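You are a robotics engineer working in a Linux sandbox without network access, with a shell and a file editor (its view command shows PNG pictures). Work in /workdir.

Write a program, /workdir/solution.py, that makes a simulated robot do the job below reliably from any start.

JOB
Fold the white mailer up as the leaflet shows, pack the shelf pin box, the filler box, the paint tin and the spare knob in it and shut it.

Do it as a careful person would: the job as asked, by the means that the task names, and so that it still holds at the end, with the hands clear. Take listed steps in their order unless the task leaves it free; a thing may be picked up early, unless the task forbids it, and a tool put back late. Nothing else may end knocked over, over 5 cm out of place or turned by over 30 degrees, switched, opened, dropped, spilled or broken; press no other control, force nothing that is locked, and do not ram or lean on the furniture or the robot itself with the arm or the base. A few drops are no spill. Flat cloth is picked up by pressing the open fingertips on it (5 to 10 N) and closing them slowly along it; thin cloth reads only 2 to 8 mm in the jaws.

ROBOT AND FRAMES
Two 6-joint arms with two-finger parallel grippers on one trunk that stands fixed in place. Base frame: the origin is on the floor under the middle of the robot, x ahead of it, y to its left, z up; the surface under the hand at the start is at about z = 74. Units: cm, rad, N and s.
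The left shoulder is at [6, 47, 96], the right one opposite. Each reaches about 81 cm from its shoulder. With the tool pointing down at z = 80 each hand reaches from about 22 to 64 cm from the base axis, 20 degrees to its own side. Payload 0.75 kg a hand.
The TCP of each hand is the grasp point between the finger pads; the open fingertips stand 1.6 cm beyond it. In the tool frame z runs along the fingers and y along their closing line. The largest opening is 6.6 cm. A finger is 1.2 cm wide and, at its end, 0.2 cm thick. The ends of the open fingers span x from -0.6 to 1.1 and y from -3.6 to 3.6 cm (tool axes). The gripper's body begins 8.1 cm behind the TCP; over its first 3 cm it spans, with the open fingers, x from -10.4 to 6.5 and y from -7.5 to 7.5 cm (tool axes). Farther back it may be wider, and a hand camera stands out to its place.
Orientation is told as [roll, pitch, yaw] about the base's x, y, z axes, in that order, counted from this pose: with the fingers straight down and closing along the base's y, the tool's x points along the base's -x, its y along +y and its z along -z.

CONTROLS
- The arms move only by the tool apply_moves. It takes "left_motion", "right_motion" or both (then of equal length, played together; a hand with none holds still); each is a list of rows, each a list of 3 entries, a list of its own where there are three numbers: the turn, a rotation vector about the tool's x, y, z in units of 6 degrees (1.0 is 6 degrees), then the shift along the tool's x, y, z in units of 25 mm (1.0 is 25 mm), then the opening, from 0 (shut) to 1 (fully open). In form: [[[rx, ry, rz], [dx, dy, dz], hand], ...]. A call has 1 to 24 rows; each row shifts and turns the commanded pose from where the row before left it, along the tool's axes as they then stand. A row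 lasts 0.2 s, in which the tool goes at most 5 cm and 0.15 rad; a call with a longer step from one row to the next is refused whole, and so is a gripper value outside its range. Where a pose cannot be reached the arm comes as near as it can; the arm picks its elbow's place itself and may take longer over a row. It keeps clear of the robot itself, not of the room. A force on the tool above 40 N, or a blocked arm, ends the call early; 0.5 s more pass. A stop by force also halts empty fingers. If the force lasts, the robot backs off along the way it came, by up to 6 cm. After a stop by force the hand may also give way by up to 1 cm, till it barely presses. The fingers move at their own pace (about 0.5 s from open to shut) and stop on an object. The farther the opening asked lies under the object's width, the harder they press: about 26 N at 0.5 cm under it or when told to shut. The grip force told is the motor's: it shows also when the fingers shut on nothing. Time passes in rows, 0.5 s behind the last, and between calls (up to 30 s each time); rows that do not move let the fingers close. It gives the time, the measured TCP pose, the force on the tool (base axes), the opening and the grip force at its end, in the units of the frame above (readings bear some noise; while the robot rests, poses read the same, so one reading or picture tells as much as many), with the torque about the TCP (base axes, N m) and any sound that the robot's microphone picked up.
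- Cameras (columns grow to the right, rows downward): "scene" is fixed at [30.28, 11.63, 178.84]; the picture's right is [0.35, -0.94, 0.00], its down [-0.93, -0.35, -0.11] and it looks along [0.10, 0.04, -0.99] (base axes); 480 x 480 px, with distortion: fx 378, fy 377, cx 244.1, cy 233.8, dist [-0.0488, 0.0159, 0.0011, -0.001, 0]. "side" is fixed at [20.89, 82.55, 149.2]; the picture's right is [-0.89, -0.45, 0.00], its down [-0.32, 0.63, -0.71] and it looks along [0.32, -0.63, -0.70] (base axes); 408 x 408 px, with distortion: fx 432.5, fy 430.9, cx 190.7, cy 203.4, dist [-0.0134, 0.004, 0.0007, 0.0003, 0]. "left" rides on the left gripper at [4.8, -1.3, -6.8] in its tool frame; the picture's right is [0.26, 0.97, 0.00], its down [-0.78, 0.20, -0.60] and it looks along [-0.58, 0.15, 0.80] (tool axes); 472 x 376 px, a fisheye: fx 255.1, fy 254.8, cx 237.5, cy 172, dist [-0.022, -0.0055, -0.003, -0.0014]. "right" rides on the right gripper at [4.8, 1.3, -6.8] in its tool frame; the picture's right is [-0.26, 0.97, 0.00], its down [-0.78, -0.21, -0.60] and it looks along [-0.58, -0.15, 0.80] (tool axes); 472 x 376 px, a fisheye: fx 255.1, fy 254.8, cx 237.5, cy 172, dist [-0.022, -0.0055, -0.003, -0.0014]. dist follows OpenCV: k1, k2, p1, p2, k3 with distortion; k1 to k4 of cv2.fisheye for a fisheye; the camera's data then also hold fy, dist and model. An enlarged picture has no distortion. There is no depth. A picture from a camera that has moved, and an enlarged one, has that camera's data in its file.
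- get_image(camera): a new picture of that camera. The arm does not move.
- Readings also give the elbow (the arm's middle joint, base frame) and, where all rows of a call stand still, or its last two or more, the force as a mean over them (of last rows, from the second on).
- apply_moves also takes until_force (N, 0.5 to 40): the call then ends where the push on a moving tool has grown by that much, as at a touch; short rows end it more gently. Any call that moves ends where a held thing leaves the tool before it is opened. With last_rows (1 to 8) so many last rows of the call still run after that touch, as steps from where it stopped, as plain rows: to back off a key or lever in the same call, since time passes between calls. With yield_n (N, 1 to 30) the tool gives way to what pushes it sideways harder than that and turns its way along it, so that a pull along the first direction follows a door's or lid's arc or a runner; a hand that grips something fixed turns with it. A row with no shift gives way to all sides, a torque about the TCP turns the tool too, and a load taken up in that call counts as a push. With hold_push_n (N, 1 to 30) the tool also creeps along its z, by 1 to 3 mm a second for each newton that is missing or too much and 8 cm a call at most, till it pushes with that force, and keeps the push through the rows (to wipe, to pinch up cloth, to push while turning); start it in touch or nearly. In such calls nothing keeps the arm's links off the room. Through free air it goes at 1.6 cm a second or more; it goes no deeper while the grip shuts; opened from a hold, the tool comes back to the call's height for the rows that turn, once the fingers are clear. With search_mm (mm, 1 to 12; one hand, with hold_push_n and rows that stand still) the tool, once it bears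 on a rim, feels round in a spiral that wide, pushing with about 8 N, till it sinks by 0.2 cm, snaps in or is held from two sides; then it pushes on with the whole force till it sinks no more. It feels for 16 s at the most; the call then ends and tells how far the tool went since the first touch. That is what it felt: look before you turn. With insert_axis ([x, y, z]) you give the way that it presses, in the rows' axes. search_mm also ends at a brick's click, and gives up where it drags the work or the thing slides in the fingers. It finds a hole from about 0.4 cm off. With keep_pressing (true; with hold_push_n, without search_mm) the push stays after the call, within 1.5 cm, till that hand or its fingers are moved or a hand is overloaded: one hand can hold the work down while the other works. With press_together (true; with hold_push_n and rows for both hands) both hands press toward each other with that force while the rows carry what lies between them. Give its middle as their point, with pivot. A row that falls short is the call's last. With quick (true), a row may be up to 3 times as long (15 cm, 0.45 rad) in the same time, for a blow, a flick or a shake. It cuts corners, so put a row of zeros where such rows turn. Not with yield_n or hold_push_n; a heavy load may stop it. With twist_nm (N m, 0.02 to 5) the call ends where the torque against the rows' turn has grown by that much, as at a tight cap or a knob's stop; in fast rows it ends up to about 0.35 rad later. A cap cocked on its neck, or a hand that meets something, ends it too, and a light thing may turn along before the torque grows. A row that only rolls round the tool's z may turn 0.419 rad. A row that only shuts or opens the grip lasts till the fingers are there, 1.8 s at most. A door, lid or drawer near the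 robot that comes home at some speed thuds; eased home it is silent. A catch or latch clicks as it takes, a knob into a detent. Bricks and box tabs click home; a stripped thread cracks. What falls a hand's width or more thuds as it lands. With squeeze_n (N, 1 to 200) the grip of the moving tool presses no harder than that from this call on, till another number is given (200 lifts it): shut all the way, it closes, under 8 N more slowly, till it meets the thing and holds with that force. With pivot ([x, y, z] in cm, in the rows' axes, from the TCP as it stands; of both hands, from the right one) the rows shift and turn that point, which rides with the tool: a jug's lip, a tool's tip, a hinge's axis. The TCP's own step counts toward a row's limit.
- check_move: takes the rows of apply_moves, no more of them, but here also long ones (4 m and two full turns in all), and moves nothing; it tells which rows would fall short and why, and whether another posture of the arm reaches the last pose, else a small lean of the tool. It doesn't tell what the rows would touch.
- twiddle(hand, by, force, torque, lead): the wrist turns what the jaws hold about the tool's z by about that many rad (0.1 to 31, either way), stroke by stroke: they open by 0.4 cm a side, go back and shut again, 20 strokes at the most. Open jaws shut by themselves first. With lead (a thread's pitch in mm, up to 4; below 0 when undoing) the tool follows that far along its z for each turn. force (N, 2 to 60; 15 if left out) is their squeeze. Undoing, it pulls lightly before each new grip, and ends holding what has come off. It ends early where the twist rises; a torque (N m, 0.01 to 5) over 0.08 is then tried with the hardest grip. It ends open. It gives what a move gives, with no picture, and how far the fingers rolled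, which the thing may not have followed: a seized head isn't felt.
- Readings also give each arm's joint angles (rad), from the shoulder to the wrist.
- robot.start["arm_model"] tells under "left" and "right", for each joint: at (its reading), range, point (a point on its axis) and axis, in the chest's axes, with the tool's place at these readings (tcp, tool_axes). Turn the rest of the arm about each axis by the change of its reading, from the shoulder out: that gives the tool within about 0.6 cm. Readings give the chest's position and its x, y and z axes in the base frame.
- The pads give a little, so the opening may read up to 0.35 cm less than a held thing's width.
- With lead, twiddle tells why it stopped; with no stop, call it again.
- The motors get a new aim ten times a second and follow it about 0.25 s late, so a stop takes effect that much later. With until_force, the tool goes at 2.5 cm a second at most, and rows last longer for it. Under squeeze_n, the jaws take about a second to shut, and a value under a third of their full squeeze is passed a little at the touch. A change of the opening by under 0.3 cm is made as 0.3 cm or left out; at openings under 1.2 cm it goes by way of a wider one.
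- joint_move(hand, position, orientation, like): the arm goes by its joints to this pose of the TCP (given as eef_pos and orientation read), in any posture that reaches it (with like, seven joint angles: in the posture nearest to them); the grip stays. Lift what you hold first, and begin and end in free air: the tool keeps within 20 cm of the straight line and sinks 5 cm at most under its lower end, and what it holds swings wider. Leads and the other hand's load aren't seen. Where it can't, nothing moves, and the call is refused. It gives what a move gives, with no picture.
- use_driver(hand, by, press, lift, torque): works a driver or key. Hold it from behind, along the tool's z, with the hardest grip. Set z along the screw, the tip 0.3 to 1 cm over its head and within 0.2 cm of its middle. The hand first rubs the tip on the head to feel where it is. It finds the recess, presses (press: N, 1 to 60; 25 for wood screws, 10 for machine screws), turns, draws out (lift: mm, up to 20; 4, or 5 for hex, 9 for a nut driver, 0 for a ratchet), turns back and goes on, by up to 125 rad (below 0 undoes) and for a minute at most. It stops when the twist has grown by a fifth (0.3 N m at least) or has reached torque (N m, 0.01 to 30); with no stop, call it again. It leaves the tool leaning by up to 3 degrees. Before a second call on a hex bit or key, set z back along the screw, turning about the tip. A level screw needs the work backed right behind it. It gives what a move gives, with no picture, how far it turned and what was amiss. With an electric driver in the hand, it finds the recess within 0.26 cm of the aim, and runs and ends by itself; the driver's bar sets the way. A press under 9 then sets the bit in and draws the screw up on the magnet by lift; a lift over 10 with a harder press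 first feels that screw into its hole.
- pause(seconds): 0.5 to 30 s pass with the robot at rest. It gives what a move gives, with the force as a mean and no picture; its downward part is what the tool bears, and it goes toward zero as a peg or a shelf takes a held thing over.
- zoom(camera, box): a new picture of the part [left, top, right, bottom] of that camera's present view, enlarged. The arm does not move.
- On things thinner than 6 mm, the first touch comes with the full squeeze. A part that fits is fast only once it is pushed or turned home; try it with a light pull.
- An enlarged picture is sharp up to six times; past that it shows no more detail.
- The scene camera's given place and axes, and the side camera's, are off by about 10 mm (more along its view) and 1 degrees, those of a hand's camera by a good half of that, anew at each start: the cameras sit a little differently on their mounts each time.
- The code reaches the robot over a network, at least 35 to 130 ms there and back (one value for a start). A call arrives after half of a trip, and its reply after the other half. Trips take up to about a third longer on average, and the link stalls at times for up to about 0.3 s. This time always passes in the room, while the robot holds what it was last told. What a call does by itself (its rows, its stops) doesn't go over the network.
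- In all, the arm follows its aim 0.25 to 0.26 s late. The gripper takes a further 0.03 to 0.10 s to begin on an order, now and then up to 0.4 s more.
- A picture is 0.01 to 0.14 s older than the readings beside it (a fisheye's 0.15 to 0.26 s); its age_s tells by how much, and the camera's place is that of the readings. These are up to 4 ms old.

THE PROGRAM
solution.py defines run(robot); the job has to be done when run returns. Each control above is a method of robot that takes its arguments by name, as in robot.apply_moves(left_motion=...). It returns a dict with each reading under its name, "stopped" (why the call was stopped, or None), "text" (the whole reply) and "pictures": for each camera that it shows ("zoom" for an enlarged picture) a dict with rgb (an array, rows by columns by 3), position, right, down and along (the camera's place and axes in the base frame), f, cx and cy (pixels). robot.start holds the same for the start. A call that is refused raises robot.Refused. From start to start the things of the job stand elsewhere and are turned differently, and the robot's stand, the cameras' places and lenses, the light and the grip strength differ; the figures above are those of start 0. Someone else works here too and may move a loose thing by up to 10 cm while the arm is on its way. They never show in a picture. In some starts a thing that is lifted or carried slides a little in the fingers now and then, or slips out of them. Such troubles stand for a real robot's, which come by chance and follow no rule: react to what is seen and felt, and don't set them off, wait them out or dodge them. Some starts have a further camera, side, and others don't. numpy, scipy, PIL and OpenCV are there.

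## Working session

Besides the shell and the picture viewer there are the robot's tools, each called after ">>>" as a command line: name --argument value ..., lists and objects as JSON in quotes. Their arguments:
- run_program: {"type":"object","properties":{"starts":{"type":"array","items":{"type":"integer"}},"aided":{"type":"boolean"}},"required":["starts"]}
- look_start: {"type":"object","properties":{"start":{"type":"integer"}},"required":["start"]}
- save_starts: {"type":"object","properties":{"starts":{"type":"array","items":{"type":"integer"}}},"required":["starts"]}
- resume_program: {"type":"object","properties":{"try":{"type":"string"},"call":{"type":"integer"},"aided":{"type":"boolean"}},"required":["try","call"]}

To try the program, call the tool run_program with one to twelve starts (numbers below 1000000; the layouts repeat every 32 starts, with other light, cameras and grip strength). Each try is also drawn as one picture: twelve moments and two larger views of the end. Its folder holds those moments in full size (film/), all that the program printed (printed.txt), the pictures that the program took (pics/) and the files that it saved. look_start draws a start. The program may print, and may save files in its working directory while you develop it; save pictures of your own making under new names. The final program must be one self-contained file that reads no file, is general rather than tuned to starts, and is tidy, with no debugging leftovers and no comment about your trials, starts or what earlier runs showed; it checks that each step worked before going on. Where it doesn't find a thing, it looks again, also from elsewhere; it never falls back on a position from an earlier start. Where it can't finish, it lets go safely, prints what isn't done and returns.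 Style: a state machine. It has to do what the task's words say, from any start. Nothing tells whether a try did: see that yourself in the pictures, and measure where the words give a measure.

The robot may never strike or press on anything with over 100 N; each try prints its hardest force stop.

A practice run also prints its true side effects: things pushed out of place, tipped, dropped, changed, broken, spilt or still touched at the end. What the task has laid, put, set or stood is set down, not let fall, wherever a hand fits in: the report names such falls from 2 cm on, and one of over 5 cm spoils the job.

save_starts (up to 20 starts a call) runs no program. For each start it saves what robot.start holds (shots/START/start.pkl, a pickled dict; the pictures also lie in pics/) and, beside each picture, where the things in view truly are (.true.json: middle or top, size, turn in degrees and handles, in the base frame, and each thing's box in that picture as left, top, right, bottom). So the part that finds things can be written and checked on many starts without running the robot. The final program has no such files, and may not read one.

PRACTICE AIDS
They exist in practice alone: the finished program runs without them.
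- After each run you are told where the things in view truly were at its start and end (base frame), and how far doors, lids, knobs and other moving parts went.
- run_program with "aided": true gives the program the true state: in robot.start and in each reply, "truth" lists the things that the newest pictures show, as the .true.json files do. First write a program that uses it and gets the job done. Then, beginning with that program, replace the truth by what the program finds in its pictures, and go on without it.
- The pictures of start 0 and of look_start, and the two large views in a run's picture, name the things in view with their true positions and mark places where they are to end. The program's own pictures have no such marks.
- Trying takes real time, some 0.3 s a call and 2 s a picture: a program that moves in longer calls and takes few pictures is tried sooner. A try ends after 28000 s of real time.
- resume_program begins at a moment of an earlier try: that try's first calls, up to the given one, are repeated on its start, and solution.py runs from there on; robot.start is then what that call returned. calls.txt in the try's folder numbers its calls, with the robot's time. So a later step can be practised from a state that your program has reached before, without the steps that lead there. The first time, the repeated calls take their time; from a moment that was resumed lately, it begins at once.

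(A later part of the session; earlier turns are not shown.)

```bash
cd /workdir && cat src/70_fold.py
```

```text
# ---------------------------------------------------------------- folding

class Folder(Hands):

    def pry_strokes(self, angles, name, length, places, brushed=()):
        """One fingertip presses behind a crease while the other lifts the panel's edge off the table."""
        panel, strokes, leans = PANELS[name], [], (0, 0, 10, 20, 30, 40)
        for place in places:
            heel = np.where(panel.out, panel.crease - (OPEN - length) * .68 * panel.out, [place, place, 2 * HALF + .07])
            flat = about(heel, -2.8 * DEG * panel.axis) @ aimed(heel + panel.out * OPEN / 2, -EZ, panel.out)
            shapes = [{**angles, name: lean} for lean in leans]
            for T in both_ways(flat):
                poses = [shift(z=3 * (k == 0)) @ about(heel, panel.axis * lean * DEG) @ T for k, lean in enumerate(leans)]
                strokes.append(Stroke(poses, OPEN, shapes, (name, panel.parent, *brushed), name=name, rests=[heel, heel + 7 * panel.out]))
        return strokes

    def land(self, arm, T, out):
        """Sets the fingertips down with a firm push, again until they stand where they should."""
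        for _ in range(3):
            self.trace(arm, [shift(z=1.2) @ T], push=0)
            self.trace(arm, [T], push=7, speed=.3)
            arm.follow([arm.aim], push=np.clip(arm.push + .6 * (20 - arm.force[2]), 0, 12))
            servo = wrap(arm.links() - arm.aim)
            self.look(arm)
            miss = gap_between(T, self.box.hand(arm))
            print('    miss out %.2f along %.2f z %.2f tilt %.1f F %s push %.0f' % (miss[:3] @ out, miss[:3] @ np.cross(out, EZ), miss[2], miss[3:] @ np.cross(out, EZ) / DEG, arm.force.round(), arm.push))
            if -.35 < miss[:3] @ out < .85 and np.linalg.norm(miss[:2]) < 1.1 and miss[2] < .17:
                return
            arm.bias += .3 * servo

    def pry(self, stroke):
        arm, panel, box = self.left, PANELS[stroke.name], self.box
        before = box.angles[stroke.name]
        self.reach(arm, stroke)
        self.land(arm, stroke.poses[1], panel.out)
        arm.leaning = True
        arm.jaws(2.6, 12, 5)
        T = arm.aimed_pose()
        heel = apply(T, [[0, -arm.gap / 2 * np.sign(stroke.poses[1, :3, 1] @ panel.out), 0]])[0]
        axis = box.frame[:3, :3] @ panel.axis
        arm.trace([shift(z=.15 * np.sin(a)) @ about(heel, axis * a) @ T for a in np.r_[2, np.linspace(6, 38, 7)] * DEG])
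        arm.wait(2)
        self.note('lifted', snap=False)
        arm.push, arm.leaning = 0., False
        T = arm.aimed_pose()
        arm.trace([shift(z=z) @ T for z in (.5, 1, 1.5)] + [shift(z=3) @ T @ shift(z=-2)], [2.6, 2.6, OPEN, OPEN])
        box.disturb(1, 4)
        box.expect({stroke.name: max(before + 6, 12)}, 9)
        self.look(arm)

    def bend_strokes(self, name, grips, names, there, back, rest, gap, **details):
        """Pinches a panel, takes creases through the angles there and eases them back to where they will rest."""
        there, back = through(names, there), through(names, there[-1:] + back)
        return [pinch_stroke(self.box.angles, name, way, there + back, gap, peak=2 + len(there), rest=dict(zip(names, rest)), **details)
                for grip in grips for way in both_ways(grip)]

    def bend(self, stroke, push=6):
        arm, box = self.left, self.box
        self.pinch(arm, stroke)
        self.note('pinched', snap=False)
        self.trace(arm, stroke.poses[2:stroke.peak], 0, push=push)
        arm.wait(6)
        self.note('peak')
        self.trace(arm, stroke.poses[stroke.peak:], 0, push=push / 2)
        self.let_go(arm, stroke.gaps[0])
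        box.disturb(1, 5)
        box.expect(stroke.rest, 8)
        self.look(arm)

    def wall_strokes(self, wall, n):
        """Stands a wall up by its raised ear: first half way, then well past upright, with the ear flattened."""
        ear, sx, sy = wall + ' ear ' + n, SIGN[n], PANELS[wall].out[1]
        now, raised = self.box.angles[wall], self.box.angles[ear]
        if now < 30:
            grips = [on_panel(ear, (sx * 11.3, sy * 8.5), slanted(sx, sy, slant)) for slant in (60, 70)]
            return self.bend_strokes(ear, grips, [wall, ear], [(now, 52), (now + 10, 54), (70, 54)], [(38, 40)], (41, 31), 5.8)
        steep = wall == 'front' and self.box.angles['back'] < 30
        top, ways = (147, [(10.2, 9.3, 0), (10.2, 9.3, 15)]) if steep else (140, [(11.2, 9.4, 40), (11.8, 9.1, 40)])
        there = [(max(now, 48), min(raised, 14)), (max(now, 65) + 5, 5), (max(now + 10, 92), 2), (top, 1)]
        grips = [on_panel(ear, (sx * x, sy * y), slanted(sx, sy, slant)) for x, y, slant in ways]
        return self.bend_strokes(ear, grips, [wall, ear], there, [(86, 6)], (sprung_back(top), raised / 2), 5)

    def holds(self, n):
        """Where the mailer can be held down at the end opposite to side n."""
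        far, sx = 'LR'[n == 'L'], -SIGN[n]
        if self.box.angles['outer ' + far] > 80:
            return np.array([(sx * 8.2, y, 6.1) for y in (-1, -3)])
        return np.array([(sx * x, y, 2 * HALF) for x in (12.5, 17, 19.5) for y in (0, -3, 3)])

    def press_strokes(self, angles, wall, top, n):
        """Pushes a wall inward from above: the front one by its edge, the back one by the far end of its lid."""
        name, point = ('front', (2.5 * SIGN[n], -10)) if wall == 'front' else ('tuck', (2.5 * SIGN[n], 24.6))
        shapes = [{**angles, **step} for step in through([wall], [angles[wall], top], 5)]
        release = sum(shape[wall] < 84 for shape in shapes) - 1
        return [push_stroke(name, point, shapes, [leaning(lean, azimuth, roll)] * len(shapes), max(release, 0),
                            rest={wall: 88}, holds=self.holds(n))
                for lean, azimuth in ((0, 0), (20, -90), (25, 90 - 90 * SIGN[n])) for roll in (0, 90, 180, -90)]

    def ear_strokes(self, angles, wall, n, ways=None, rolls=(0, -45)):
        """Pushes an ear round, well past square."""
        ear, sx, sy = wall + ' ear ' + n, SIGN[n], PANELS[wall].out[1]
        path = through([ear, wall], [(angles[ear], angles[wall]), (angles[ear] + 25, 92), (110, 92), (153, 86)], 9)
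        shapes, turned = [{**angles, **step} for step in path], np.array([step[ear] for step in path])
        ways = ways or ([((14, -25), (24, 20))] if wall == 'front' else [((45, 0), (43, 34)), ((45, 0), (35, 48))])
        return [push_stroke(ear, (sx * 12.1, sy * 7.7), shapes,
                            [leaning(lean, 90 - sx * (90 + sy * azimuth), roll)
                             for lean, azimuth in first + np.subtract(last, first) * turned[:, None] / 153],
                            max((turned < 80).sum() - 1, 0), rest={ear: 86, wall: angles[wall] - 4}, holds=self.holds(n))
                for first, last in ways for roll in rolls]

    def sweep(self, stroke):
        arm, box = self.left, self.box
        self.reach(arm, stroke)
        self.trace(arm, stroke.poses[:stroke.peak], 0, speed=1.5)
        arm.wait(5)
        self.note('peak')
        self.trace(arm, stroke.poses[stroke.peak:], 0)
        box.disturb(.5, 3)
        box.expect(stroke.rest, 8)
        self.look(arm)

    def side_pries(self, angles, n):
        return self.pry_strokes(angles, 'inner ' + n, 5.68, (0,), ('outer ' + n, 'front ear ' + n, 'back ear ' + n))

    def side_turns(self, n, shapes):
        """For both ways round of the hand: where along the side it works, and its turns, upright at the end."""
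        turned = [shape['outer ' + n] + shape['top ' + n] + shape['inner ' + n] for shape in shapes]
        return [(y, [spin(0, np.interp(now, (130, 190), (0, aslant)) * DEG)
                     @ leaning(np.interp(now, (105, 175), (38, 0)), 90 - 90 * SIGN[n], roll * SIGN[n]) for now in turned])
                for roll, y, aslant in ((-90, -.5, 0), (90, -2.8, 10))]

    def raise_strokes(self, angles, n):
        """Takes a side up by its raised edge until the outer wall stands."""
        names = ['outer ' + n, 'top ' + n, 'inner ' + n]
        outer, top, inner = (angles[name] for name in names)
        path = through(names, [(outer, top, inner), (max(outer, 8), 10, 45), (max(outer, 40), 12, 52), (89, 12, 50)], 6)
        shapes = [{**angles, **step} for step in path]
        along = np.interp([sum(step.values()) for step in path], (20, 65), (19.9, 18.9)) * SIGN[n]
        strokes = [push_stroke(names[2], np.c_[along, 0 * along + y], shapes, turns, sum(step[names[0]] < 42 for step in path),
                               names, rest=dict(zip(names, (50, 2, 30))), holds=self.holds(n))
                   for y, turns in self.side_turns(n, shapes)]
        for stroke in strokes:
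            stroke.poses[:, 2, 3] = np.maximum(stroke.poses[:, 2, 3], .6)
            stroke.poses[:2, 0, 3] += SIGN[n]
        return strokes

    def roll_strokes(self, angles, n):
        """The inner finger wipes the wall's top over the ears and takes the inner wall down; the outer one backs it."""
        sx, names = SIGN[n], ['outer ' + n, 'top ' + n, 'inner ' + n]
        start = [angles[name] for name in names]
        path = through(names + ['at'], [(*start, 16.1), (90, start[1] + 8, start[2] + 8, 16.1), (90, 55, 36, 16.4), (90, 82, 32, 17.2),
                                        (90, 88, 45, 18.3), (90, 90, 62, 18.8), (90, 90, 74, 18.9)], 5)
        shapes, strokes = [{**angles, **step} for step in path], []
        for y, turns in self.side_turns(n, shapes):
            poses, gaps = [], []
            for shape, R in zip(shapes, turns):
                T, now = bearing(names[2], (sx * shape['at'], y), shape, R), sum(shape[name] for name in names)
                gaps.append(np.clip(np.interp(now, (150, 185, 225), (7.6, 11, 9.05)) - sx * T[0, 3], 0, OPEN))
                poses.append(T @ shift(y=gaps[-1] / 2 * np.sign(sx * R[0, 1])))
            strokes.append(Stroke([shift(2 * sx, 0, 2) @ poses[0], shift(x=sx) @ poses[0], *poses], [0, 0] + gaps, [angles] * 2 + shapes,
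                                  names + ['front ear ' + n, 'back ear ' + n], name=names[2], holds=self.holds(n)))
        return strokes

    def roll(self, stroke):
        arm, box = self.left, self.box
        self.reach(arm, stroke)
        for part in np.array_split(np.arange(len(stroke.poses)), 8):
            self.trace(arm, stroke.poses[part], stroke.gaps[part], speed=.7)
            self.note('roll ' + '/'.join('%.0f' % stroke.shapes[part[-1]][k] for k in stroke.touch[:3]))
        shut = shift(x=(8.5 - abs(stroke.poses[-1, 0, 3])) * np.sign(stroke.poses[-1, 0, 3])) @ stroke.poses[-1]
        self.trace(arm, [shut], .9, speed=.3, squeeze_n=30)
        arm.jaws(0, 30, 6)
        self.note('squeezed')
        arm.follow([arm.aim] * 4, push=10)
        self.note('pushed')
        self.let_go(arm, 3, 7)
        box.expect(dict.fromkeys(stroke.touch, 90), 4)
        self.look(arm)
```

```bash
cd /workdir && cat src/60_hands.py
```

```text
# ---------------------------------------------------------------- hands at work on the mailer

def pinch_stroke(angles, name, grip, path, gap, back=4., **details):
    """Comes in along the fingers, pinches a panel and takes it through a list of folds."""
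    shapes = [{**angles, **step} for step in path]
    poses = [placed(shape)[INDEX[name]] @ grip for shape in shapes]
    return Stroke([poses[0] @ shift(z=-back), poses[0]] + poses, [gap, gap] + [2 * HALF] * len(poses),
                  [angles, angles] + shapes, (name, PANELS[name].parent), name=name, **details)


def bearing(name, point, shape, R):
    """The pose, turned as R, in which the shut fingers just bear on a panel's underside near a point of the flat blank."""
    move, panel = placed(shape)[INDEX[name]], PANELS[name]
    normal, shifts = -move[:3, 2], np.arange(0, 4, .07)
    near = np.stack(np.meshgrid(*[np.arange(-4, 4.1, .25)] * 2), -1).reshape(-1, 2) + point
    near = (apply(move, np.insert(near[within(panel.outline, near)], 2, 0, 1)) - apply(move, [(*point, 0)])) @ R
    blocked = finger_distance(near - shifts[:, None, None] * (normal @ R), 0).min(-1) < .05
    tip = apply(move, [(*point, 0)])[0] + normal * shifts[blocked].max(initial=0)
    return pose(R, tip)


def push_stroke(name, point, shapes, turns, release, touch=(), **details):
    """The shut fingers bear on a panel through the shapes, and go back with it as far as the shape numbered release."""
    poses = [bearing(name, p, shape, R) for p, shape, R in zip(np.broadcast_to(point, (len(shapes), 2)), shapes, turns)]
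    order = [*range(len(poses)), *range(len(poses) - 2, release - 1, -1)]
    first, last = (shift(*placed(shapes[k])[INDEX[name], :3, 2] * -.9) @ poses[k] for k in (0, release))
    return Stroke([first @ shift(z=-4), first, *(poses[k] for k in order), last @ shift(z=-5)], 0,
                  [shapes[k] for k in (0, 0, *order, release)], (name, *touch), name=name, peak=2 + len(poses), **details)


def leaning(lean, azimuth, roll):
    """A hand's turn, in degrees: its wrist leans toward the azimuth, and without a roll the depth camera is uppermost."""
    return spin(2, azimuth * DEG) @ spin(1, lean * DEG) @ spin(0, np.pi) @ spin(2, roll * DEG)


def slanted(sx, sy, degrees):
    return sx * np.sin(degrees * DEG), sy * np.cos(degrees * DEG)


def both_ways(grip):
    return grip, grip @ FLIP


def through(names, corners, step=6.):
    """Folds in small steps along a list of angle tuples."""
    corners = np.array(corners, float).reshape(-1, len(names))
    rows = [corners[0]]
    for a, b in zip(corners, corners[1:]):
        rows += list(np.linspace(a, b, int(abs(b - a).max() / step) + 2)[1:])
    return [dict(zip(names, row)) for row in rows]


class Hands:
    """Looking, reaching, pinching and dragging."""

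    def __init__(self, robot):
        self.robot = robot
        self.arms = {side: Arm(robot, side) for side in SHOULDER}
        self.left, self.right = self.arms['left'], self.arms['right']
        self.box = Tracker(self.arms)
        self.room = None
        self.holding = False
        self.skew = np.zeros(3)    # what the scene camera's places are off by

    def other(self, arm):
        return self.right if arm is self.left else self.left

    def obstacles(self, arm):
        return np.vstack([apply(self.box.frame, card(self.box.angles)), self.room.points, self.other(arm).outline()])

    def travel(self, arm, T, gap=None, wrist=None):
        """Takes the hand through free air to a pose in the base frame."""
        gap = arm.grip if gap is None else gap
        way = route(arm.side, arm.aim + arm.offset, arm.aim_for(T, wrist) + arm.offset, max(gap, arm.grip), self.obstacles(arm))
        if way is None:
            raise Trouble('no free way for the %s hand' % arm.side)
        for q in way:
            arm.cross(q - arm.offset, gap)
        if np.linalg.norm(gap_between(forward(arm.side, arm.links()), forward(arm.side, arm.aim))[:3]) > 3:
            arm.resync()
            raise Trouble('the %s hand did not arrive' % arm.side)
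        arm.learn_lag()

    def trace(self, arm, poses, gaps=None, **options):
        arm.trace(self.box.frame @ np.array(poses), gaps, **options)

    def look(self, arm):
        if not self.box.look(arm):
            raise Trouble('the mailer is not where it was expected')

    def overview(self, arm, of=(0, 0, 2)):
        """Looks at the mailer from above."""
        target = apply(self.box.frame, [of])[0]
        sight = arm.mount[:3, 3] + 26 * arm.mount[:3, 2]
        poses = np.array([pose(R, target - R @ sight) for roll in np.arange(0, 360, 20) * DEG for lean in (10, 30)
                          for R in [spin(2, roll) @ DOWN @ spin(1, lean * DEG)]])
        q = inverse(arm.side, poses)
        usable = (joint_room(q) > .05) & (free_distance(arm.side, q, OPEN, self.obstacles(arm)) > 3)
        order = np.argsort(np.linalg.norm((q - arm.aim) * [4, 4, 3, 1, 1.5, .7], axis=1))
        tried = []
        for i in order[usable[order]]:
            if len(tried) < 3 and all(np.linalg.norm(poses[i, :3, 0] - poses[j, :3, 0]) > .8 for j in tried):
                tried.append(i)
                self.travel(arm, poses[i], OPEN, 1)
                if self.box.look(arm, wide=self.box.slide[0] > 2):
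                    return
        raise Trouble('the mailer is not where it was expected')

    def park(self, arm):
        T = forward(arm.side, np.array([1.1 if arm is self.left else -1.1, -.3, 1.9, 0, 1.5, 0]))
        self.travel(arm, T, OPEN, 1)

    def survey(self, near, radius, yaws):
        """Finds the mailer and maps the table, first with the scene camera and then with the left hand's."""
        box, picture = self.box, self.robot.get_image(camera='scene')['pictures']['scene']
        view = TopView(picture, shift(*self.skew) @ camera_pose(picture))
        spot, score = view.find(view.white, faces(box.angles), near, radius, yaws)
        if score < .3:
            raise Trouble('the mailer is not in sight')
        self.room = Room(view, spot, box.angles)
        box.disturb(3, 4, spot)
        self.park(self.right)
        self.overview(self.left)
        self.skew[:2] += box.spot[:2] - spot[:2]
        self.room = Room(TopView(picture, shift(*self.skew) @ camera_pose(picture)), box.spot, box.angles)

    # choosing where the mailer has to lie for a stroke

    def hold_margins(self, holds, frames):
        poses = hold_poses(apply(frames, holds))
        margins = reach_margin('right', poses[..., None, :, :], 1)
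        return poses, np.minimum(margins, (poses[..., 0, 3] - self.room.front - 1) / 10)

    def margin(self, arm, stroke, frames):
        poses = frames[..., None, :, :] @ stroke.poses[stroke.keys]
        margin = reach_margin(arm.side, poses, stroke.wrist)
        if hasattr(stroke, 'rests'):
            margin = np.minimum(margin, (apply(frames, stroke.rests)[..., 0].min(-1) - self.room.front - 1) / 10)
        if stroke.holds is not None:
            margin = np.minimum(margin, self.hold_margins(stroke.holds, frames)[1].max(-1))
        return margin

    def keeps_from(self, arm, stroke, frame, points):
        q = inverse(arm.side, frame @ stroke.poses[stroke.keys], stroke.wrist)
        local = apply(inv(forward(arm.side, q)), points)
        return min(body_distance(arm.side, local).min(), finger_distance(local, OPEN).min(),
                   arm_distance(arm.side, q, points).min())

    def best_hold(self, stroke, frame):
        """The right hand's best pose for holding the mailer down during a stroke of the left; None if there is none."""
        poses, margins = self.hold_margins(stroke.holds, frame)
        things = np.vstack([self.room.points, apply(frame, card(stroke.shapes[0]))])
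        for i in np.argsort(-np.minimum(margins, .3), kind='stable'):
            if (margins[i] > 0 and body_distance('right', apply(inv(poses[i]), things)).min() > .8
                    and self.keeps_from(self.left, stroke, frame, arm_outline('right', inverse('right', poses[i]), 0)) > 2):
                return poses[i]
        return None

    def is_free(self, arm, stroke, frame):
        q = inverse(arm.side, frame @ stroke.poses[stroke.keys], stroke.wrist)
        return (self.keeps_from(arm, stroke, frame, self.room.points) > 1.5
                and all(arm_distance(arm.side, q[i], apply(frame, card(stroke.shapes[k]))) > 1
                        for i, k in enumerate(stroke.keys))
                and (stroke.holds is None or self.best_hold(stroke, frame) is not None))

    def possible(self, strokes, frame, least):
        """The strokes that the left arm can make with the mailer in this frame, the best first."""
        arm = self.left
        margins = [self.margin(arm, stroke, frame) for stroke in strokes]
        order = np.argsort([-min(m, .4) - .15 * (stroke.wrist == arm.wrist) for m, stroke in zip(margins, strokes)])
        return [strokes[i] for i in order if margins[i] > least and self.is_free(arm, strokes[i], frame)]

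    def fitting(self, strokes):
        strokes = [stroke for stroke in strokes if stroke.clearance('left') > .1]
        if not strokes:
            raise Trouble('the hand does not fit in')
        return strokes + [stroke.other_wrist() for stroke in strokes]

    def worth(self, groups):
        """For each spot, how well the left arm could make a stroke of every group there."""
        worth = np.where(self.room.margin(self.box.angles, SPOT_FRAMES) > 0, .35, -1)
        for strokes in groups:
            if strokes[0].holds is not None:
                good = worth > .1
                worth[good] = np.minimum(worth[good], self.hold_margins(strokes[0].holds, SPOT_FRAMES[good])[1].max(-1))
            good = worth > .1
            if good.any():
                worth[good] = np.minimum(worth[good], np.max([self.margin(self.left, s, SPOT_FRAMES[good]) for s in strokes], 0))
        return worth

    def choose(self, strokes, *later):
        """The best of the strokes; first the mailer is dragged round, if need be, to where the later ones also suit."""
        groups = [self.fitting(group) for group in (strokes, *later)]
        for least in (.08, .02, .02, 0):
            for stroke in self.possible(groups[0], self.box.frame, least):
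                return stroke
            worth = self.worth(groups)
            while len(groups) > 1 and (worth > .1).sum() < 3:
                groups.pop()
                worth = self.worth(groups)
            self.bring(worth, lambda cell: all(self.possible(group, SPOT_FRAMES[cell], .1) for group in groups))
        raise Trouble('no place is found for the mailer')

    def handles(self):
        """The best pinches by which the mailer can be dragged from where it lies."""
        angles, options = self.box.angles, []
        if angles['front'] > 19:
            options += [('front', (x, -8.8), (0, -1), max(angles['front'], 50)) for x in (-2.4, 2.4)]
        for wall, sy in (('front', -1), ('back', 1)):
            for n, sx in SIGN.items():
                ear = wall + ' ear ' + n
                if angles['front'] < 70 and max(angles[ear], angles[wall]) > 19:
                    options += [(ear, (sx * 11.3, sy * 8.5), slanted(sx, sy, slant), max(angles[ear], 52 * (angles[wall] < 30)))
                                for slant in (90, 60, 40)]
        strokes = [pinch_stroke(angles, name, grip, [{name: angle}], 5.8 if angle > angles[name] + 10 else 4)
                   for name, tip, toward, angle in options for grip in both_ways(on_panel(name, tip, toward))]
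        strokes = [stroke for stroke in strokes if stroke.clearance('left') > .8]
        return self.possible(strokes + [stroke.other_wrist() for stroke in strokes], self.box.frame, -.05)[:5]

    def bring(self, worth, allowed):
        """Drags the mailer to a spot with a high worth, or as near to one as a single grip allows."""
        arm, start = self.left, spot_cell(self.box.spot)
        stands = self.room.margin(self.box.angles, SPOT_FRAMES)
        price = 1 + 2 * np.clip(1.5 - stands, 0, 9) ** 2
        penalty = np.where((worth > .1) & (stands > 0), 60 * np.clip(.35 - worth, 0, 1) + 2 * price, np.inf)
        plans = []
        for handle in self.handles():
            usable = (self.margin(arm, handle, SPOT_FRAMES) > .03) & (stands > min(-.5, stands[start] - 1))
            held = inverse(arm.side, SPOT_FRAMES @ handle.poses[1], handle.wrist)
            plans.append((handle, *spread_from(start, np.where(usable, price, np.inf), held)))
        if not plans:
            raise Trouble('the mailer offers no grip')
        totals = np.array([total + penalty for _, total, _ in plans])
        for k in np.argsort(totals, axis=None)[:300]:
            i, *cell = np.unravel_index(k, totals.shape)
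            if np.isfinite(totals.flat[k]) and allowed(tuple(cell)):
                return self.drag(plans[i][0], plans[i][2], tuple(cell), start)
        goals = SPOTS[np.isfinite(penalty)]
        if not len(goals):
            raise Trouble('no place is found for the mailer')
        far = abs(wrap(SPOTS[0, 0, :, 2, None] - goals[:, 2])).min(1)
        totals = np.array([total + 200 * far + 2 * price for _, total, _ in plans])
        i, *cell = np.unravel_index(totals.argmin(), totals.shape)
        self.drag(plans[i][0], plans[i][2], tuple(cell), start)

    def drag(self, handle, back, cell, start):
        arm, spots = self.left, []
        while cell != start:
            spots.insert(0, SPOTS[cell])
            i, j, k = np.subtract(cell, back[cell])
            cell = (i, j, k % SPOTS.shape[2])
        if not spots:
            raise Trouble('the mailer cannot be brought into reach')
        self.release()
        self.pinch(arm, handle)
        spots = np.array([self.box.spot] + spots)
        spots[:, 2] = np.unwrap(spots[:, 2])
        for _ in range(2):
            spots[1:-1] = (spots[:-2] + 2 * spots[1:-1] + spots[2:]) / 4
        held = inv(self.box.frame) @ arm.aimed_pose()
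        try:
            arm.trace(shift(z=self.box.x[3] + .1) @ on_table(spots[1:]) @ held, speed=2.2)
        finally:
            now = arm.pose() @ inv(held)
            self.box.disturb(1, 3, [now[0, 3], now[1, 3], np.arctan2(now[1, 0], now[0, 0])])
        self.let_go(arm, handle.gaps[0])
        self.box.expect({handle.name: max(self.box.angles[handle.name], sprung_back(handle.shapes[-1][handle.name]))}, 4)
        self.look(arm)

    # holding and pinching

    def hold(self, stroke):
        """The right hand presses the mailer onto the table."""
        arm, T = self.right, self.best_hold(stroke, self.box.frame)
        T = inv(self.box.frame) @ T
        self.travel(arm, shift(z=3.5) @ self.box.frame @ T, 0, 1)
        self.box.look(arm)
        self.trace(arm, [shift(z=1) @ T])
        self.trace(arm, [T], push=9, speed=.4)
        self.holding = True
        self.note('held', arm=arm, snap=False)

    def release(self):
        arm = self.right
        if self.holding:
            arm.push, self.holding = 0., False
            arm.line(shift(z=5) @ arm.aimed_pose())
            self.box.disturb(.5, 2)
            self.park(arm)

    def reach(self, arm, stroke):
        """Goes to where a stroke begins and takes a close look there."""
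        if self.holding and self.keeps_from(arm, stroke, self.box.frame, self.right.outline()) < 1.5:
            self.release()
        self.travel(arm, self.box.frame @ stroke.poses[0], stroke.gaps[0], stroke.wrist)
        if stroke.holds is not None and not self.holding:
            self.hold(stroke)
        self.box.disturb(.3, 1)
        self.look(arm)

    def pinch(self, arm, stroke):
        self.reach(arm, stroke)
        self.trace(arm, stroke.poses[:2], speed=1.3)
        arm.jaws(0, 26, 6)
        self.box.disturb(.5, 3)
        if not .08 < arm.gap < .9:
            raise Trouble('the card is not between the fingers')

    def let_go(self, arm, gap, back=4.):
        arm.push, arm.leaning = 0., False
        away = arm.aimed_pose() @ shift(z=-back)
        for _ in range(3):
            with contextlib.suppress(Slipped):
                arm.jaws(gap)
                return arm.line(away)

    def back_off(self, arm):
        """Lets go of whatever the hand has and draws it up."""
        arm.push, arm.leaning = 0., False
        arm.command, arm.aim = arm.reading, arm.links()
        for step in (lambda: arm.jaws(min(OPEN, arm.gap + 2.5)), arm.resync,
                     lambda: arm.line(shift(z=2) @ arm.aimed_pose() @ shift(z=-5))):
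            try:
                step()
            except (Trouble, self.robot.Refused) as trouble:
                print('While backing off:', trouble)
```

```bash
cd /workdir && cat src/40_arm.py src/50_plan.py
```

```text
# ---------------------------------------------------------------- driving an arm

STIFFNESS = np.array([43, 265, 227, 10.4, 37, 10.4])
BACKLASH = -np.array([.15, .07, .15, .3, .17, .38]) * DEG


class Trouble(Exception):
    """A step went wrong in a way that calls for letting go and looking again."""


class Slipped(Trouble):
    """What the fingers held has left them."""


def servo_lag(q, heading):
    """How far the joints rest from their command, by weight and by friction against their last heading."""
    hand = (spin(1, q[1] + q[2]) @ spin(2, q[3]) @ spin(1, q[4]))[0, 2]
    elbow = np.sin(q[1] + q[2]) + .35 * hand
    shoulder = elbow + 1.3 * np.sin(q[1] + CRANK)
    weight = np.array([0, 11.5 * shoulder, 16 * elbow - 4.5, 0, 4 * hand, 0])
    return 1e-3 * (weight - heading * np.array([5.2, 2 + 5.7 * shoulder, 6.5, 2, 1, 4]))


class Arm:
    """Moves one arm by joint aims, leading the command by what the soft joints lag."""

    def __init__(self, robot, side):
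        self.robot, self.side = robot, side
        self.offset = np.zeros(6)    # the joints' true angles less their readings
        self.trim = np.zeros(6)      # what the last picture showed beyond that
        self.bias = np.zeros(6)      # the lag that the model misses
        self.heading = np.zeros(6)
        self.push = 0.               # downward force, in N
        self.leaning = False         # keeps the big joints' friction lead as it is
        self.seen = False
        self.read(robot.start)
        self.grip = min(self.gap, OPEN)
        self.mount = None

    def read(self, reply):
        R = Rotation.from_euler('xyz', reply[self.side + '_orientation']).as_matrix() @ DOWN
        self.reading = pose(R, reply[self.side + '_eef_pos'] + R @ TIP)
        self.wrist = 1 if reply[self.side + '_joint angles'][5] > 0 else -1
        self.q = inverse(self.side, self.reading, self.wrist)
        self.gap = reply[self.side + '_opening']
        self.force = np.array(reply[self.side + '_wrist_force'])

    def swing(self, q):
        """Goes by the joints, which also gives the arm a known command."""
        T = forward(self.side, q)
        angles = Rotation.from_matrix(T[:3, :3] @ DOWN).as_euler('xyz')
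        self.read(self.robot.joint_move(hand=self.side, position=apply(T, [-TIP])[0].tolist(),
                                        orientation=angles.tolist(), like=np.insert(q, 2, 0).tolist()))
        self.command, self.aim, self.heading, self.bias = T, self.q.copy(), np.zeros(6), np.zeros(6)

    def resync(self):
        self.swing(inverse(self.side, shift(z=1) @ self.reading, self.wrist))

    def cross(self, q, gap):
        """Goes to joint angles through free air, swinging where the wrist passes its straight position."""
        if q[4] * self.aim[4] < 0:
            near, far = (self.aim + (q - self.aim) * np.clip((s * STRAIGHT * self.wrist - self.aim[4]) / (q[4] - self.aim[4]), 0, 1)
                         for s in (1, -1))
            self.follow([near], gap, speed=4.5, turn=.14)
            self.swing(far)
        self.follow([q], gap, speed=4.5, turn=.14)

    def links(self):
        return self.q + BACKLASH * self.heading

    def pose(self):
        """Where the hand truly is, as well as is known."""
        return nudged(forward(self.side, self.links() + self.offset), self.trim)

    def aimed_pose(self):
        return nudged(forward(self.side, self.aim + self.offset), self.trim)

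    def aim_for(self, T, wrist=None):
        return inverse(self.side, nudged(T, -self.trim), wrist or self.wrist) - self.offset

    def learn_lag(self):
        self.bias += wrap(self.links() - self.aim)

    def commanded(self, q, last):
        step = q - last
        step[:3] *= not self.leaning
        self.heading = np.clip(self.heading + step / .001, -1, 1)
        lead = -BACKLASH * self.heading - servo_lag(q, self.heading) - self.bias
        return forward(self.side, q + lead - tip_jacobian(self.side, q)[2] * self.push / 100 / STIFFNESS)

    def follow(self, aims, gaps=None, push=None, speed=2., turn=.1, **options):
        """Goes through joint aims, at most speed (cm) and turn (rad) a row, with these jaw gaps and pushes."""
        gaps = np.broadcast_to(self.grip if gaps is None else gaps, len(aims))
        pushes = np.broadcast_to(self.push if push is None else push, len(aims))
        if joint_room(np.array(aims)).min() < -.17:
            raise Trouble('a pose is out of reach')
        rows = []
        for q, gap, self.push in zip(aims, gaps, pushes):
            q0, gap0 = self.aim, self.grip
            way = forward(self.side, np.linspace(q0, q, 9))
            steps = np.array([gap_between(a, b) for a, b in zip(way, way[1:])])
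            n = int(8 * max(np.linalg.norm(steps[:, :3], axis=1).max() / speed,
                            np.linalg.norm(steps[:, 3:], axis=1).max() / turn)) + 1
            for f in (np.arange(n) + 1) / n:
                target = self.commanded(q0 + f * (q - q0), self.aim)
                self.aim, self.grip = q0 + f * (q - q0), gap0 + f * (gap - gap0)
                for T in between(self.command, target, 4.6, .145):
                    step = shift(*TIP) @ inv(self.command) @ T @ shift(*-TIP)
                    rows.append([(rotvec(step[:3, :3]) / (6 * DEG)).tolist(), (step[:3, 3] / 2.5).tolist(),
                                 float(np.clip(self.grip / OPEN, 0, 1))])
                    self.command = T
        for i in range(0, len(rows), 24):
            reply = self.robot.apply_moves(**{self.side + '_motion': rows[i:i + 24]}, **options)
            self.read(reply)
            if reply['stopped']:
                self.push, self.leaning = 0., False
                self.command, self.aim = self.reading, self.links()
                raise (Slipped if 'left the tool' in reply['stopped'] else Trouble)(reply['stopped'])

    def trace(self, poses, gaps=None, **options):
        """Goes through poses in the base frame."""
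        self.follow(self.aim_for(np.array(poses)), gaps, **options)

    def line(self, T, gap=None, **options):
        way = between(self.aimed_pose(), T, options.get('speed', 2.) * .95, options.get('turn', .1) * .95)
        self.trace(way, np.linspace(self.grip, self.grip if gap is None else gap, len(way) + 1)[1:], **options)

    def jaws(self, gap, squeeze=200, rows=3):
        self.follow([self.aim] * rows, gap, squeeze_n=squeeze)

    def wait(self, seconds):
        self.read(self.robot.pause(seconds=seconds))

    def picture(self):
        return self.robot.get_image(camera=self.side)['pictures'][self.side]

    def outline(self):
        return arm_outline(self.side, self.q + self.offset, self.gap)


# ---------------------------------------------------------------- keeping track of the mailer

class Tracker:
    """Estimates the mailer's place and folds, and the arms' joint offsets, from the hand cameras."""

    def __init__(self, arms):
        self.arms = arms
        self.x = np.zeros(16)    # the mailer's x, y, yaw and height, then each arm's offsets
        self.P = np.diag(np.r_[1, 1, 1, .2, np.tile(np.array([.6, .6, .8, 1.5, 1.5, 1.5]) * DEG, 2)] ** 2)
        self.angles = dict.fromkeys(NAMES[1:], 0.)
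        self.doubt = dict.fromkeys(NAMES[1:], .3)
        self.slide = np.zeros(3)

    @property
    def spot(self):
        return self.x[:3]

    @property
    def frame(self):
        return shift(z=self.x[3]) @ on_table(self.x[:3])

    def disturb(self, cm, degrees, spot=None):
        """The mailer may have slid and turned by about this much."""
        if spot is not None:
            self.x[:3] = spot
        self.slide = np.hypot(self.slide, [cm, cm, degrees * DEG])

    def expect(self, angles, doubt):
        for name, angle in angles.items():
            self.angles[name], self.doubt[name] = angle, doubt

    def hand(self, arm):
        return inv(self.frame) @ arm.pose()

    def fit(self, arm, picture):
        hand = self.hand(arm)
        loose = np.r_[[.5] * 3, [1.3 * DEG] * 3] * (1 if arm.seen else 2)
        spread = np.r_[self.slide + 1e-3, loose, np.array(list(self.doubt.values())) * DEG]
        fitter = EdgeFit(picture, hand @ arm.mount, hand[:3, 3], self.angles, spread)
        return fitter, fitter.solve()

    def look(self, arm, wide=False):
        """Takes a picture with this hand and, if the mailer is recognised in it, updates everything."""
        picture = arm.picture()
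        if wide:
            view = TopView(picture, arm.pose() @ arm.mount)
            spot, score = view.find(view.white, faces(self.angles), self.spot, 9, self.spot[2] + np.arange(-15, 16, 3) * DEG)
            if score > .25:
                self.x[:3], self.slide = spot, np.array([1, 1, 3 * DEG])
        fitter, fit = self.fit(arm, picture)
        if fit is None or fit['share'] < .55 or fit['good'].sum() < 25:
            return False
        move, self.angles = fitter.state(fit['z'])
        sd = np.sqrt(np.diag(fit['covariance'])[9:]) / DEG
        self.doubt = {name: max(1.5 * s, .3 + .01 * self.angles[name]) if s < .5 * self.doubt[name] else self.doubt[name]
                      for name, s in zip(NAMES[1:], sd)}
        hand = self.hand(arm)
        A = np.c_[np.array([[1, 0, 0, 0, 0, 0], [0, 1, 0, 0, 0, 0], [-hand[1, 3], hand[0, 3], 0, 0, 0, 1]]).T, np.eye(6)]
        self.update(arm, move @ hand, A @ fit['covariance'][:9, :9] @ A.T)
        return True

    def update(self, arm, hand, noise):
        own = slice(4, 10) if arm.side == 'left' else slice(10, 16)

        def predicted(x):
            return inv(shift(z=x[3]) @ on_table(x[:3])) @ forward(arm.side, arm.links() + x[own])

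        self.P[:3, :3] += np.diag(self.slide ** 2)
        now = predicted(self.x)
        H = np.stack([gap_between(now, predicted(self.x + e)) / 1e-5 for e in 1e-5 * np.eye(16)], 1)
        S = H @ self.P @ H.T + noise + np.diag(np.r_[[.2] * 3, [.5 * DEG] * 3] ** 2)
        gain = self.P @ H.T @ np.linalg.inv(S)
        self.x += gain @ gap_between(now, hand)
        self.P -= gain @ H @ self.P
        self.slide = np.zeros(3)
        self.arms['left'].offset, self.arms['right'].offset = self.x[4:10].copy(), self.x[10:].copy()
        arm.trim = gap_between(forward(arm.side, arm.links() + arm.offset), self.frame @ hand)
        arm.seen = True


# ---------------------------------------------------------------- planning

HAND_FRONT = 19.5    # no hand may come nearer to the robot's stand
ARM_RADIUS = 3.5


class Stroke:
    """A hand's way in the mailer's frame: poses, jaw gaps, the mailer's folds at each, and what the fingers may touch."""

    def __init__(self, poses, gaps, shapes, touch=(), **details):
        self.wrist = 1
        self.holds = None    # points where the right hand may hold the mailer down meanwhile
        self.poses = np.array(poses)
        self.gaps = np.broadcast_to(gaps, len(poses))
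        self.shapes = shapes if isinstance(shapes, list) else [shapes] * len(poses)
        self.touch = touch
        self.keys = np.unique(np.linspace(0, len(poses) - 1, 14).round().astype(int))
        self.__dict__.update(details)

    def other_wrist(self):
        twin = copy.copy(self)
        twin.wrist = -self.wrist
        return twin

    def clearance(self, side):
        """How far the hand keeps from the table and from the card that it is not meant to touch."""
        untouched = ~np.isin(CARD_OWNER, [INDEX[name] for name in self.touch])
        least = apply(self.poses, body_corners(side))[..., 2].min()
        for k in self.keys:
            points = apply(inv(self.poses[k]), card(self.shapes[k]))
            least = min(least, body_distance(side, points).min() - HALF,
                        finger_distance(points[untouched], self.gaps[k]).min() - HALF + .5)
        return least


def stand_room(side, T):
    """How far hands at these poses keep from the robot's own stand."""
    corners = apply(T, np.vstack([body_corners(side), finger_corners(OPEN)]))
    return np.maximum(corners[..., 0] - HAND_FRONT, corners[..., 2] - 104).min(-1)


def reach_margin(side, poses, wrist):
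    """How well an arm can follow poses (..., k, 4, 4) without a jump; positive if it can."""
    q = inverse(side, poses, wrist)
    margin = np.minimum(joint_room(q), stand_room(side, poses) / 20).min(-1)
    return np.where(abs(np.diff(q, axis=-2)).max((-1, -2), initial=0) < 1.2, margin, -1)


def hold_poses(points):
    """Poses (..., k, 4, 4) in which the right fingertips press on points (..., n, 3), leaning more or less."""
    away, leans = points - SHOULDER['right'], np.array([15, 30, 38, 45]) * DEG
    R = spin(2, np.arctan2(away[..., 1:2], away[..., :1])) @ DOWN @ spin(1, -leans)
    return pose(R, points[..., None, :] + .5 * np.sin(leans)[:, None] * EZ).reshape(*points.shape[:-2], -1, 4, 4)


def arm_distance(side, q, points):
    elbow, wrist = elbow_and_wrist(side, q)
    return np.minimum(segment_distance(elbow, wrist, points).min(-1),
                      segment_distance(0 * elbow + SHOULDER[side], elbow, points).min(-1)) - ARM_RADIUS


def free_distance(side, q, gap, points):
    """How far the whole arm, at each of the joint angles q, keeps from the points and the table."""
    T = forward(side, q)
    local = apply(inv(T), points)
    lowest = apply(T, np.vstack([body_corners(side), finger_corners(gap)]))[..., 2].min(-1) - TABLE
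    return np.min([body_distance(side, local).min(-1), finger_distance(local, gap).min(-1),
                   arm_distance(side, q, points), lowest, stand_room(side, T) + 2.5], 0)


def route(side, start, goal, gap, points, want=2.):
    """Joint angles that lead from start to goal clear of the points; None if no way is found."""
    ends = free_distance(side, np.array([start, goal]), gap, points)
    tips = forward(side, np.array([start, goal]))

    def clear(way):
        for a, b in zip(way, way[1:]):
            q = np.linspace(a, b, int(abs(b - a) @ [25, 25, 20, 10, 10, 6]) + 2)
            near = np.linalg.norm(forward(side, q)[:, None, :3, 3] - tips[:, :3, 3], axis=-1)
            need = np.minimum(want, (ends - .15 + .15 * near).min(1)) + 3 * (abs(q[:, 4]) < STRAIGHT - .1)
            for part in (slice(2, None, 4), slice(None)):
                if len(q[part]) and (free_distance(side, q[part], gap, points) < need[part]).any():
                    return False
        return True

    if clear([start, goal]):
        return [goal]
    rng = np.random.default_rng(0)
    ways = []
    for size in np.repeat([4, 8, 13, 20, 28], 60):
        vias = [nudged(T @ shift(z=-rng.uniform(0, size / 2)),
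                       np.r_[rng.normal(0, size / 4, 2), rng.uniform(0, size), rng.normal(0, size / 100, 3)]) for T in tips]
        vias = np.array([inverse(side, T, np.sign(q[4])) for T, q in zip(vias, (start, goal))])
        ways += [np.array([start, *v, goal]) for v in (vias, vias[:1], vias[1:]) if joint_room(v).min() > -.05]
    ways.sort(key=lambda way: np.linalg.norm(np.diff(way, axis=0) * [4, 4, 3, 1, 1.5, .7], axis=1).sum())
    return next((list(way[1:]) for way in ways if clear(way)), None)


SPOTS = np.stack(np.meshgrid(np.arange(26., 59, 2), np.arange(6., 63, 2), np.arange(-180, 180, 10) * DEG, indexing='ij'), -1)
SPOT_FRAMES = on_table(SPOTS)


def spot_cell(spot):
    cell = np.round((spot - SPOTS[0, 0, 0]) / [2, 2, 10 * DEG]).astype(int)
    return (*np.clip(cell[:2], 0, np.array(SPOTS.shape[:2]) - 1), cell[2] % SPOTS.shape[2])


def spread_from(start, cost, q):
    """The least cost of dragging from the start cell to each cell, and each cell's step back."""
    steps = [(i, j, k) for i in (-1, 0, 1) for j in (-1, 0, 1) for k in (-1, 0, 1) if i or j or k]
    prices = []
    for step in steps:
        price = cost * np.linalg.norm(step) + np.where(abs(q - np.roll(q, step, (0, 1, 2))).max(-1) < 1, 0, np.inf)
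        if step[0]:
            price[0 if step[0] > 0 else -1] = np.inf
        if step[1]:
            price[:, 0 if step[1] > 0 else -1] = np.inf
        prices.append(price)
    total, back = np.full(cost.shape, np.inf), np.zeros(cost.shape + (3,), int)
    total[start], changed = 0, True
    while changed:
        changed = False
        for step, price in zip(steps, prices):
            offer = np.roll(total, step, (0, 1, 2)) + price
            better = offer < total - 1e-6
            total[better], back[better] = offer[better], step
            changed |= better.any()
    return total, back
```

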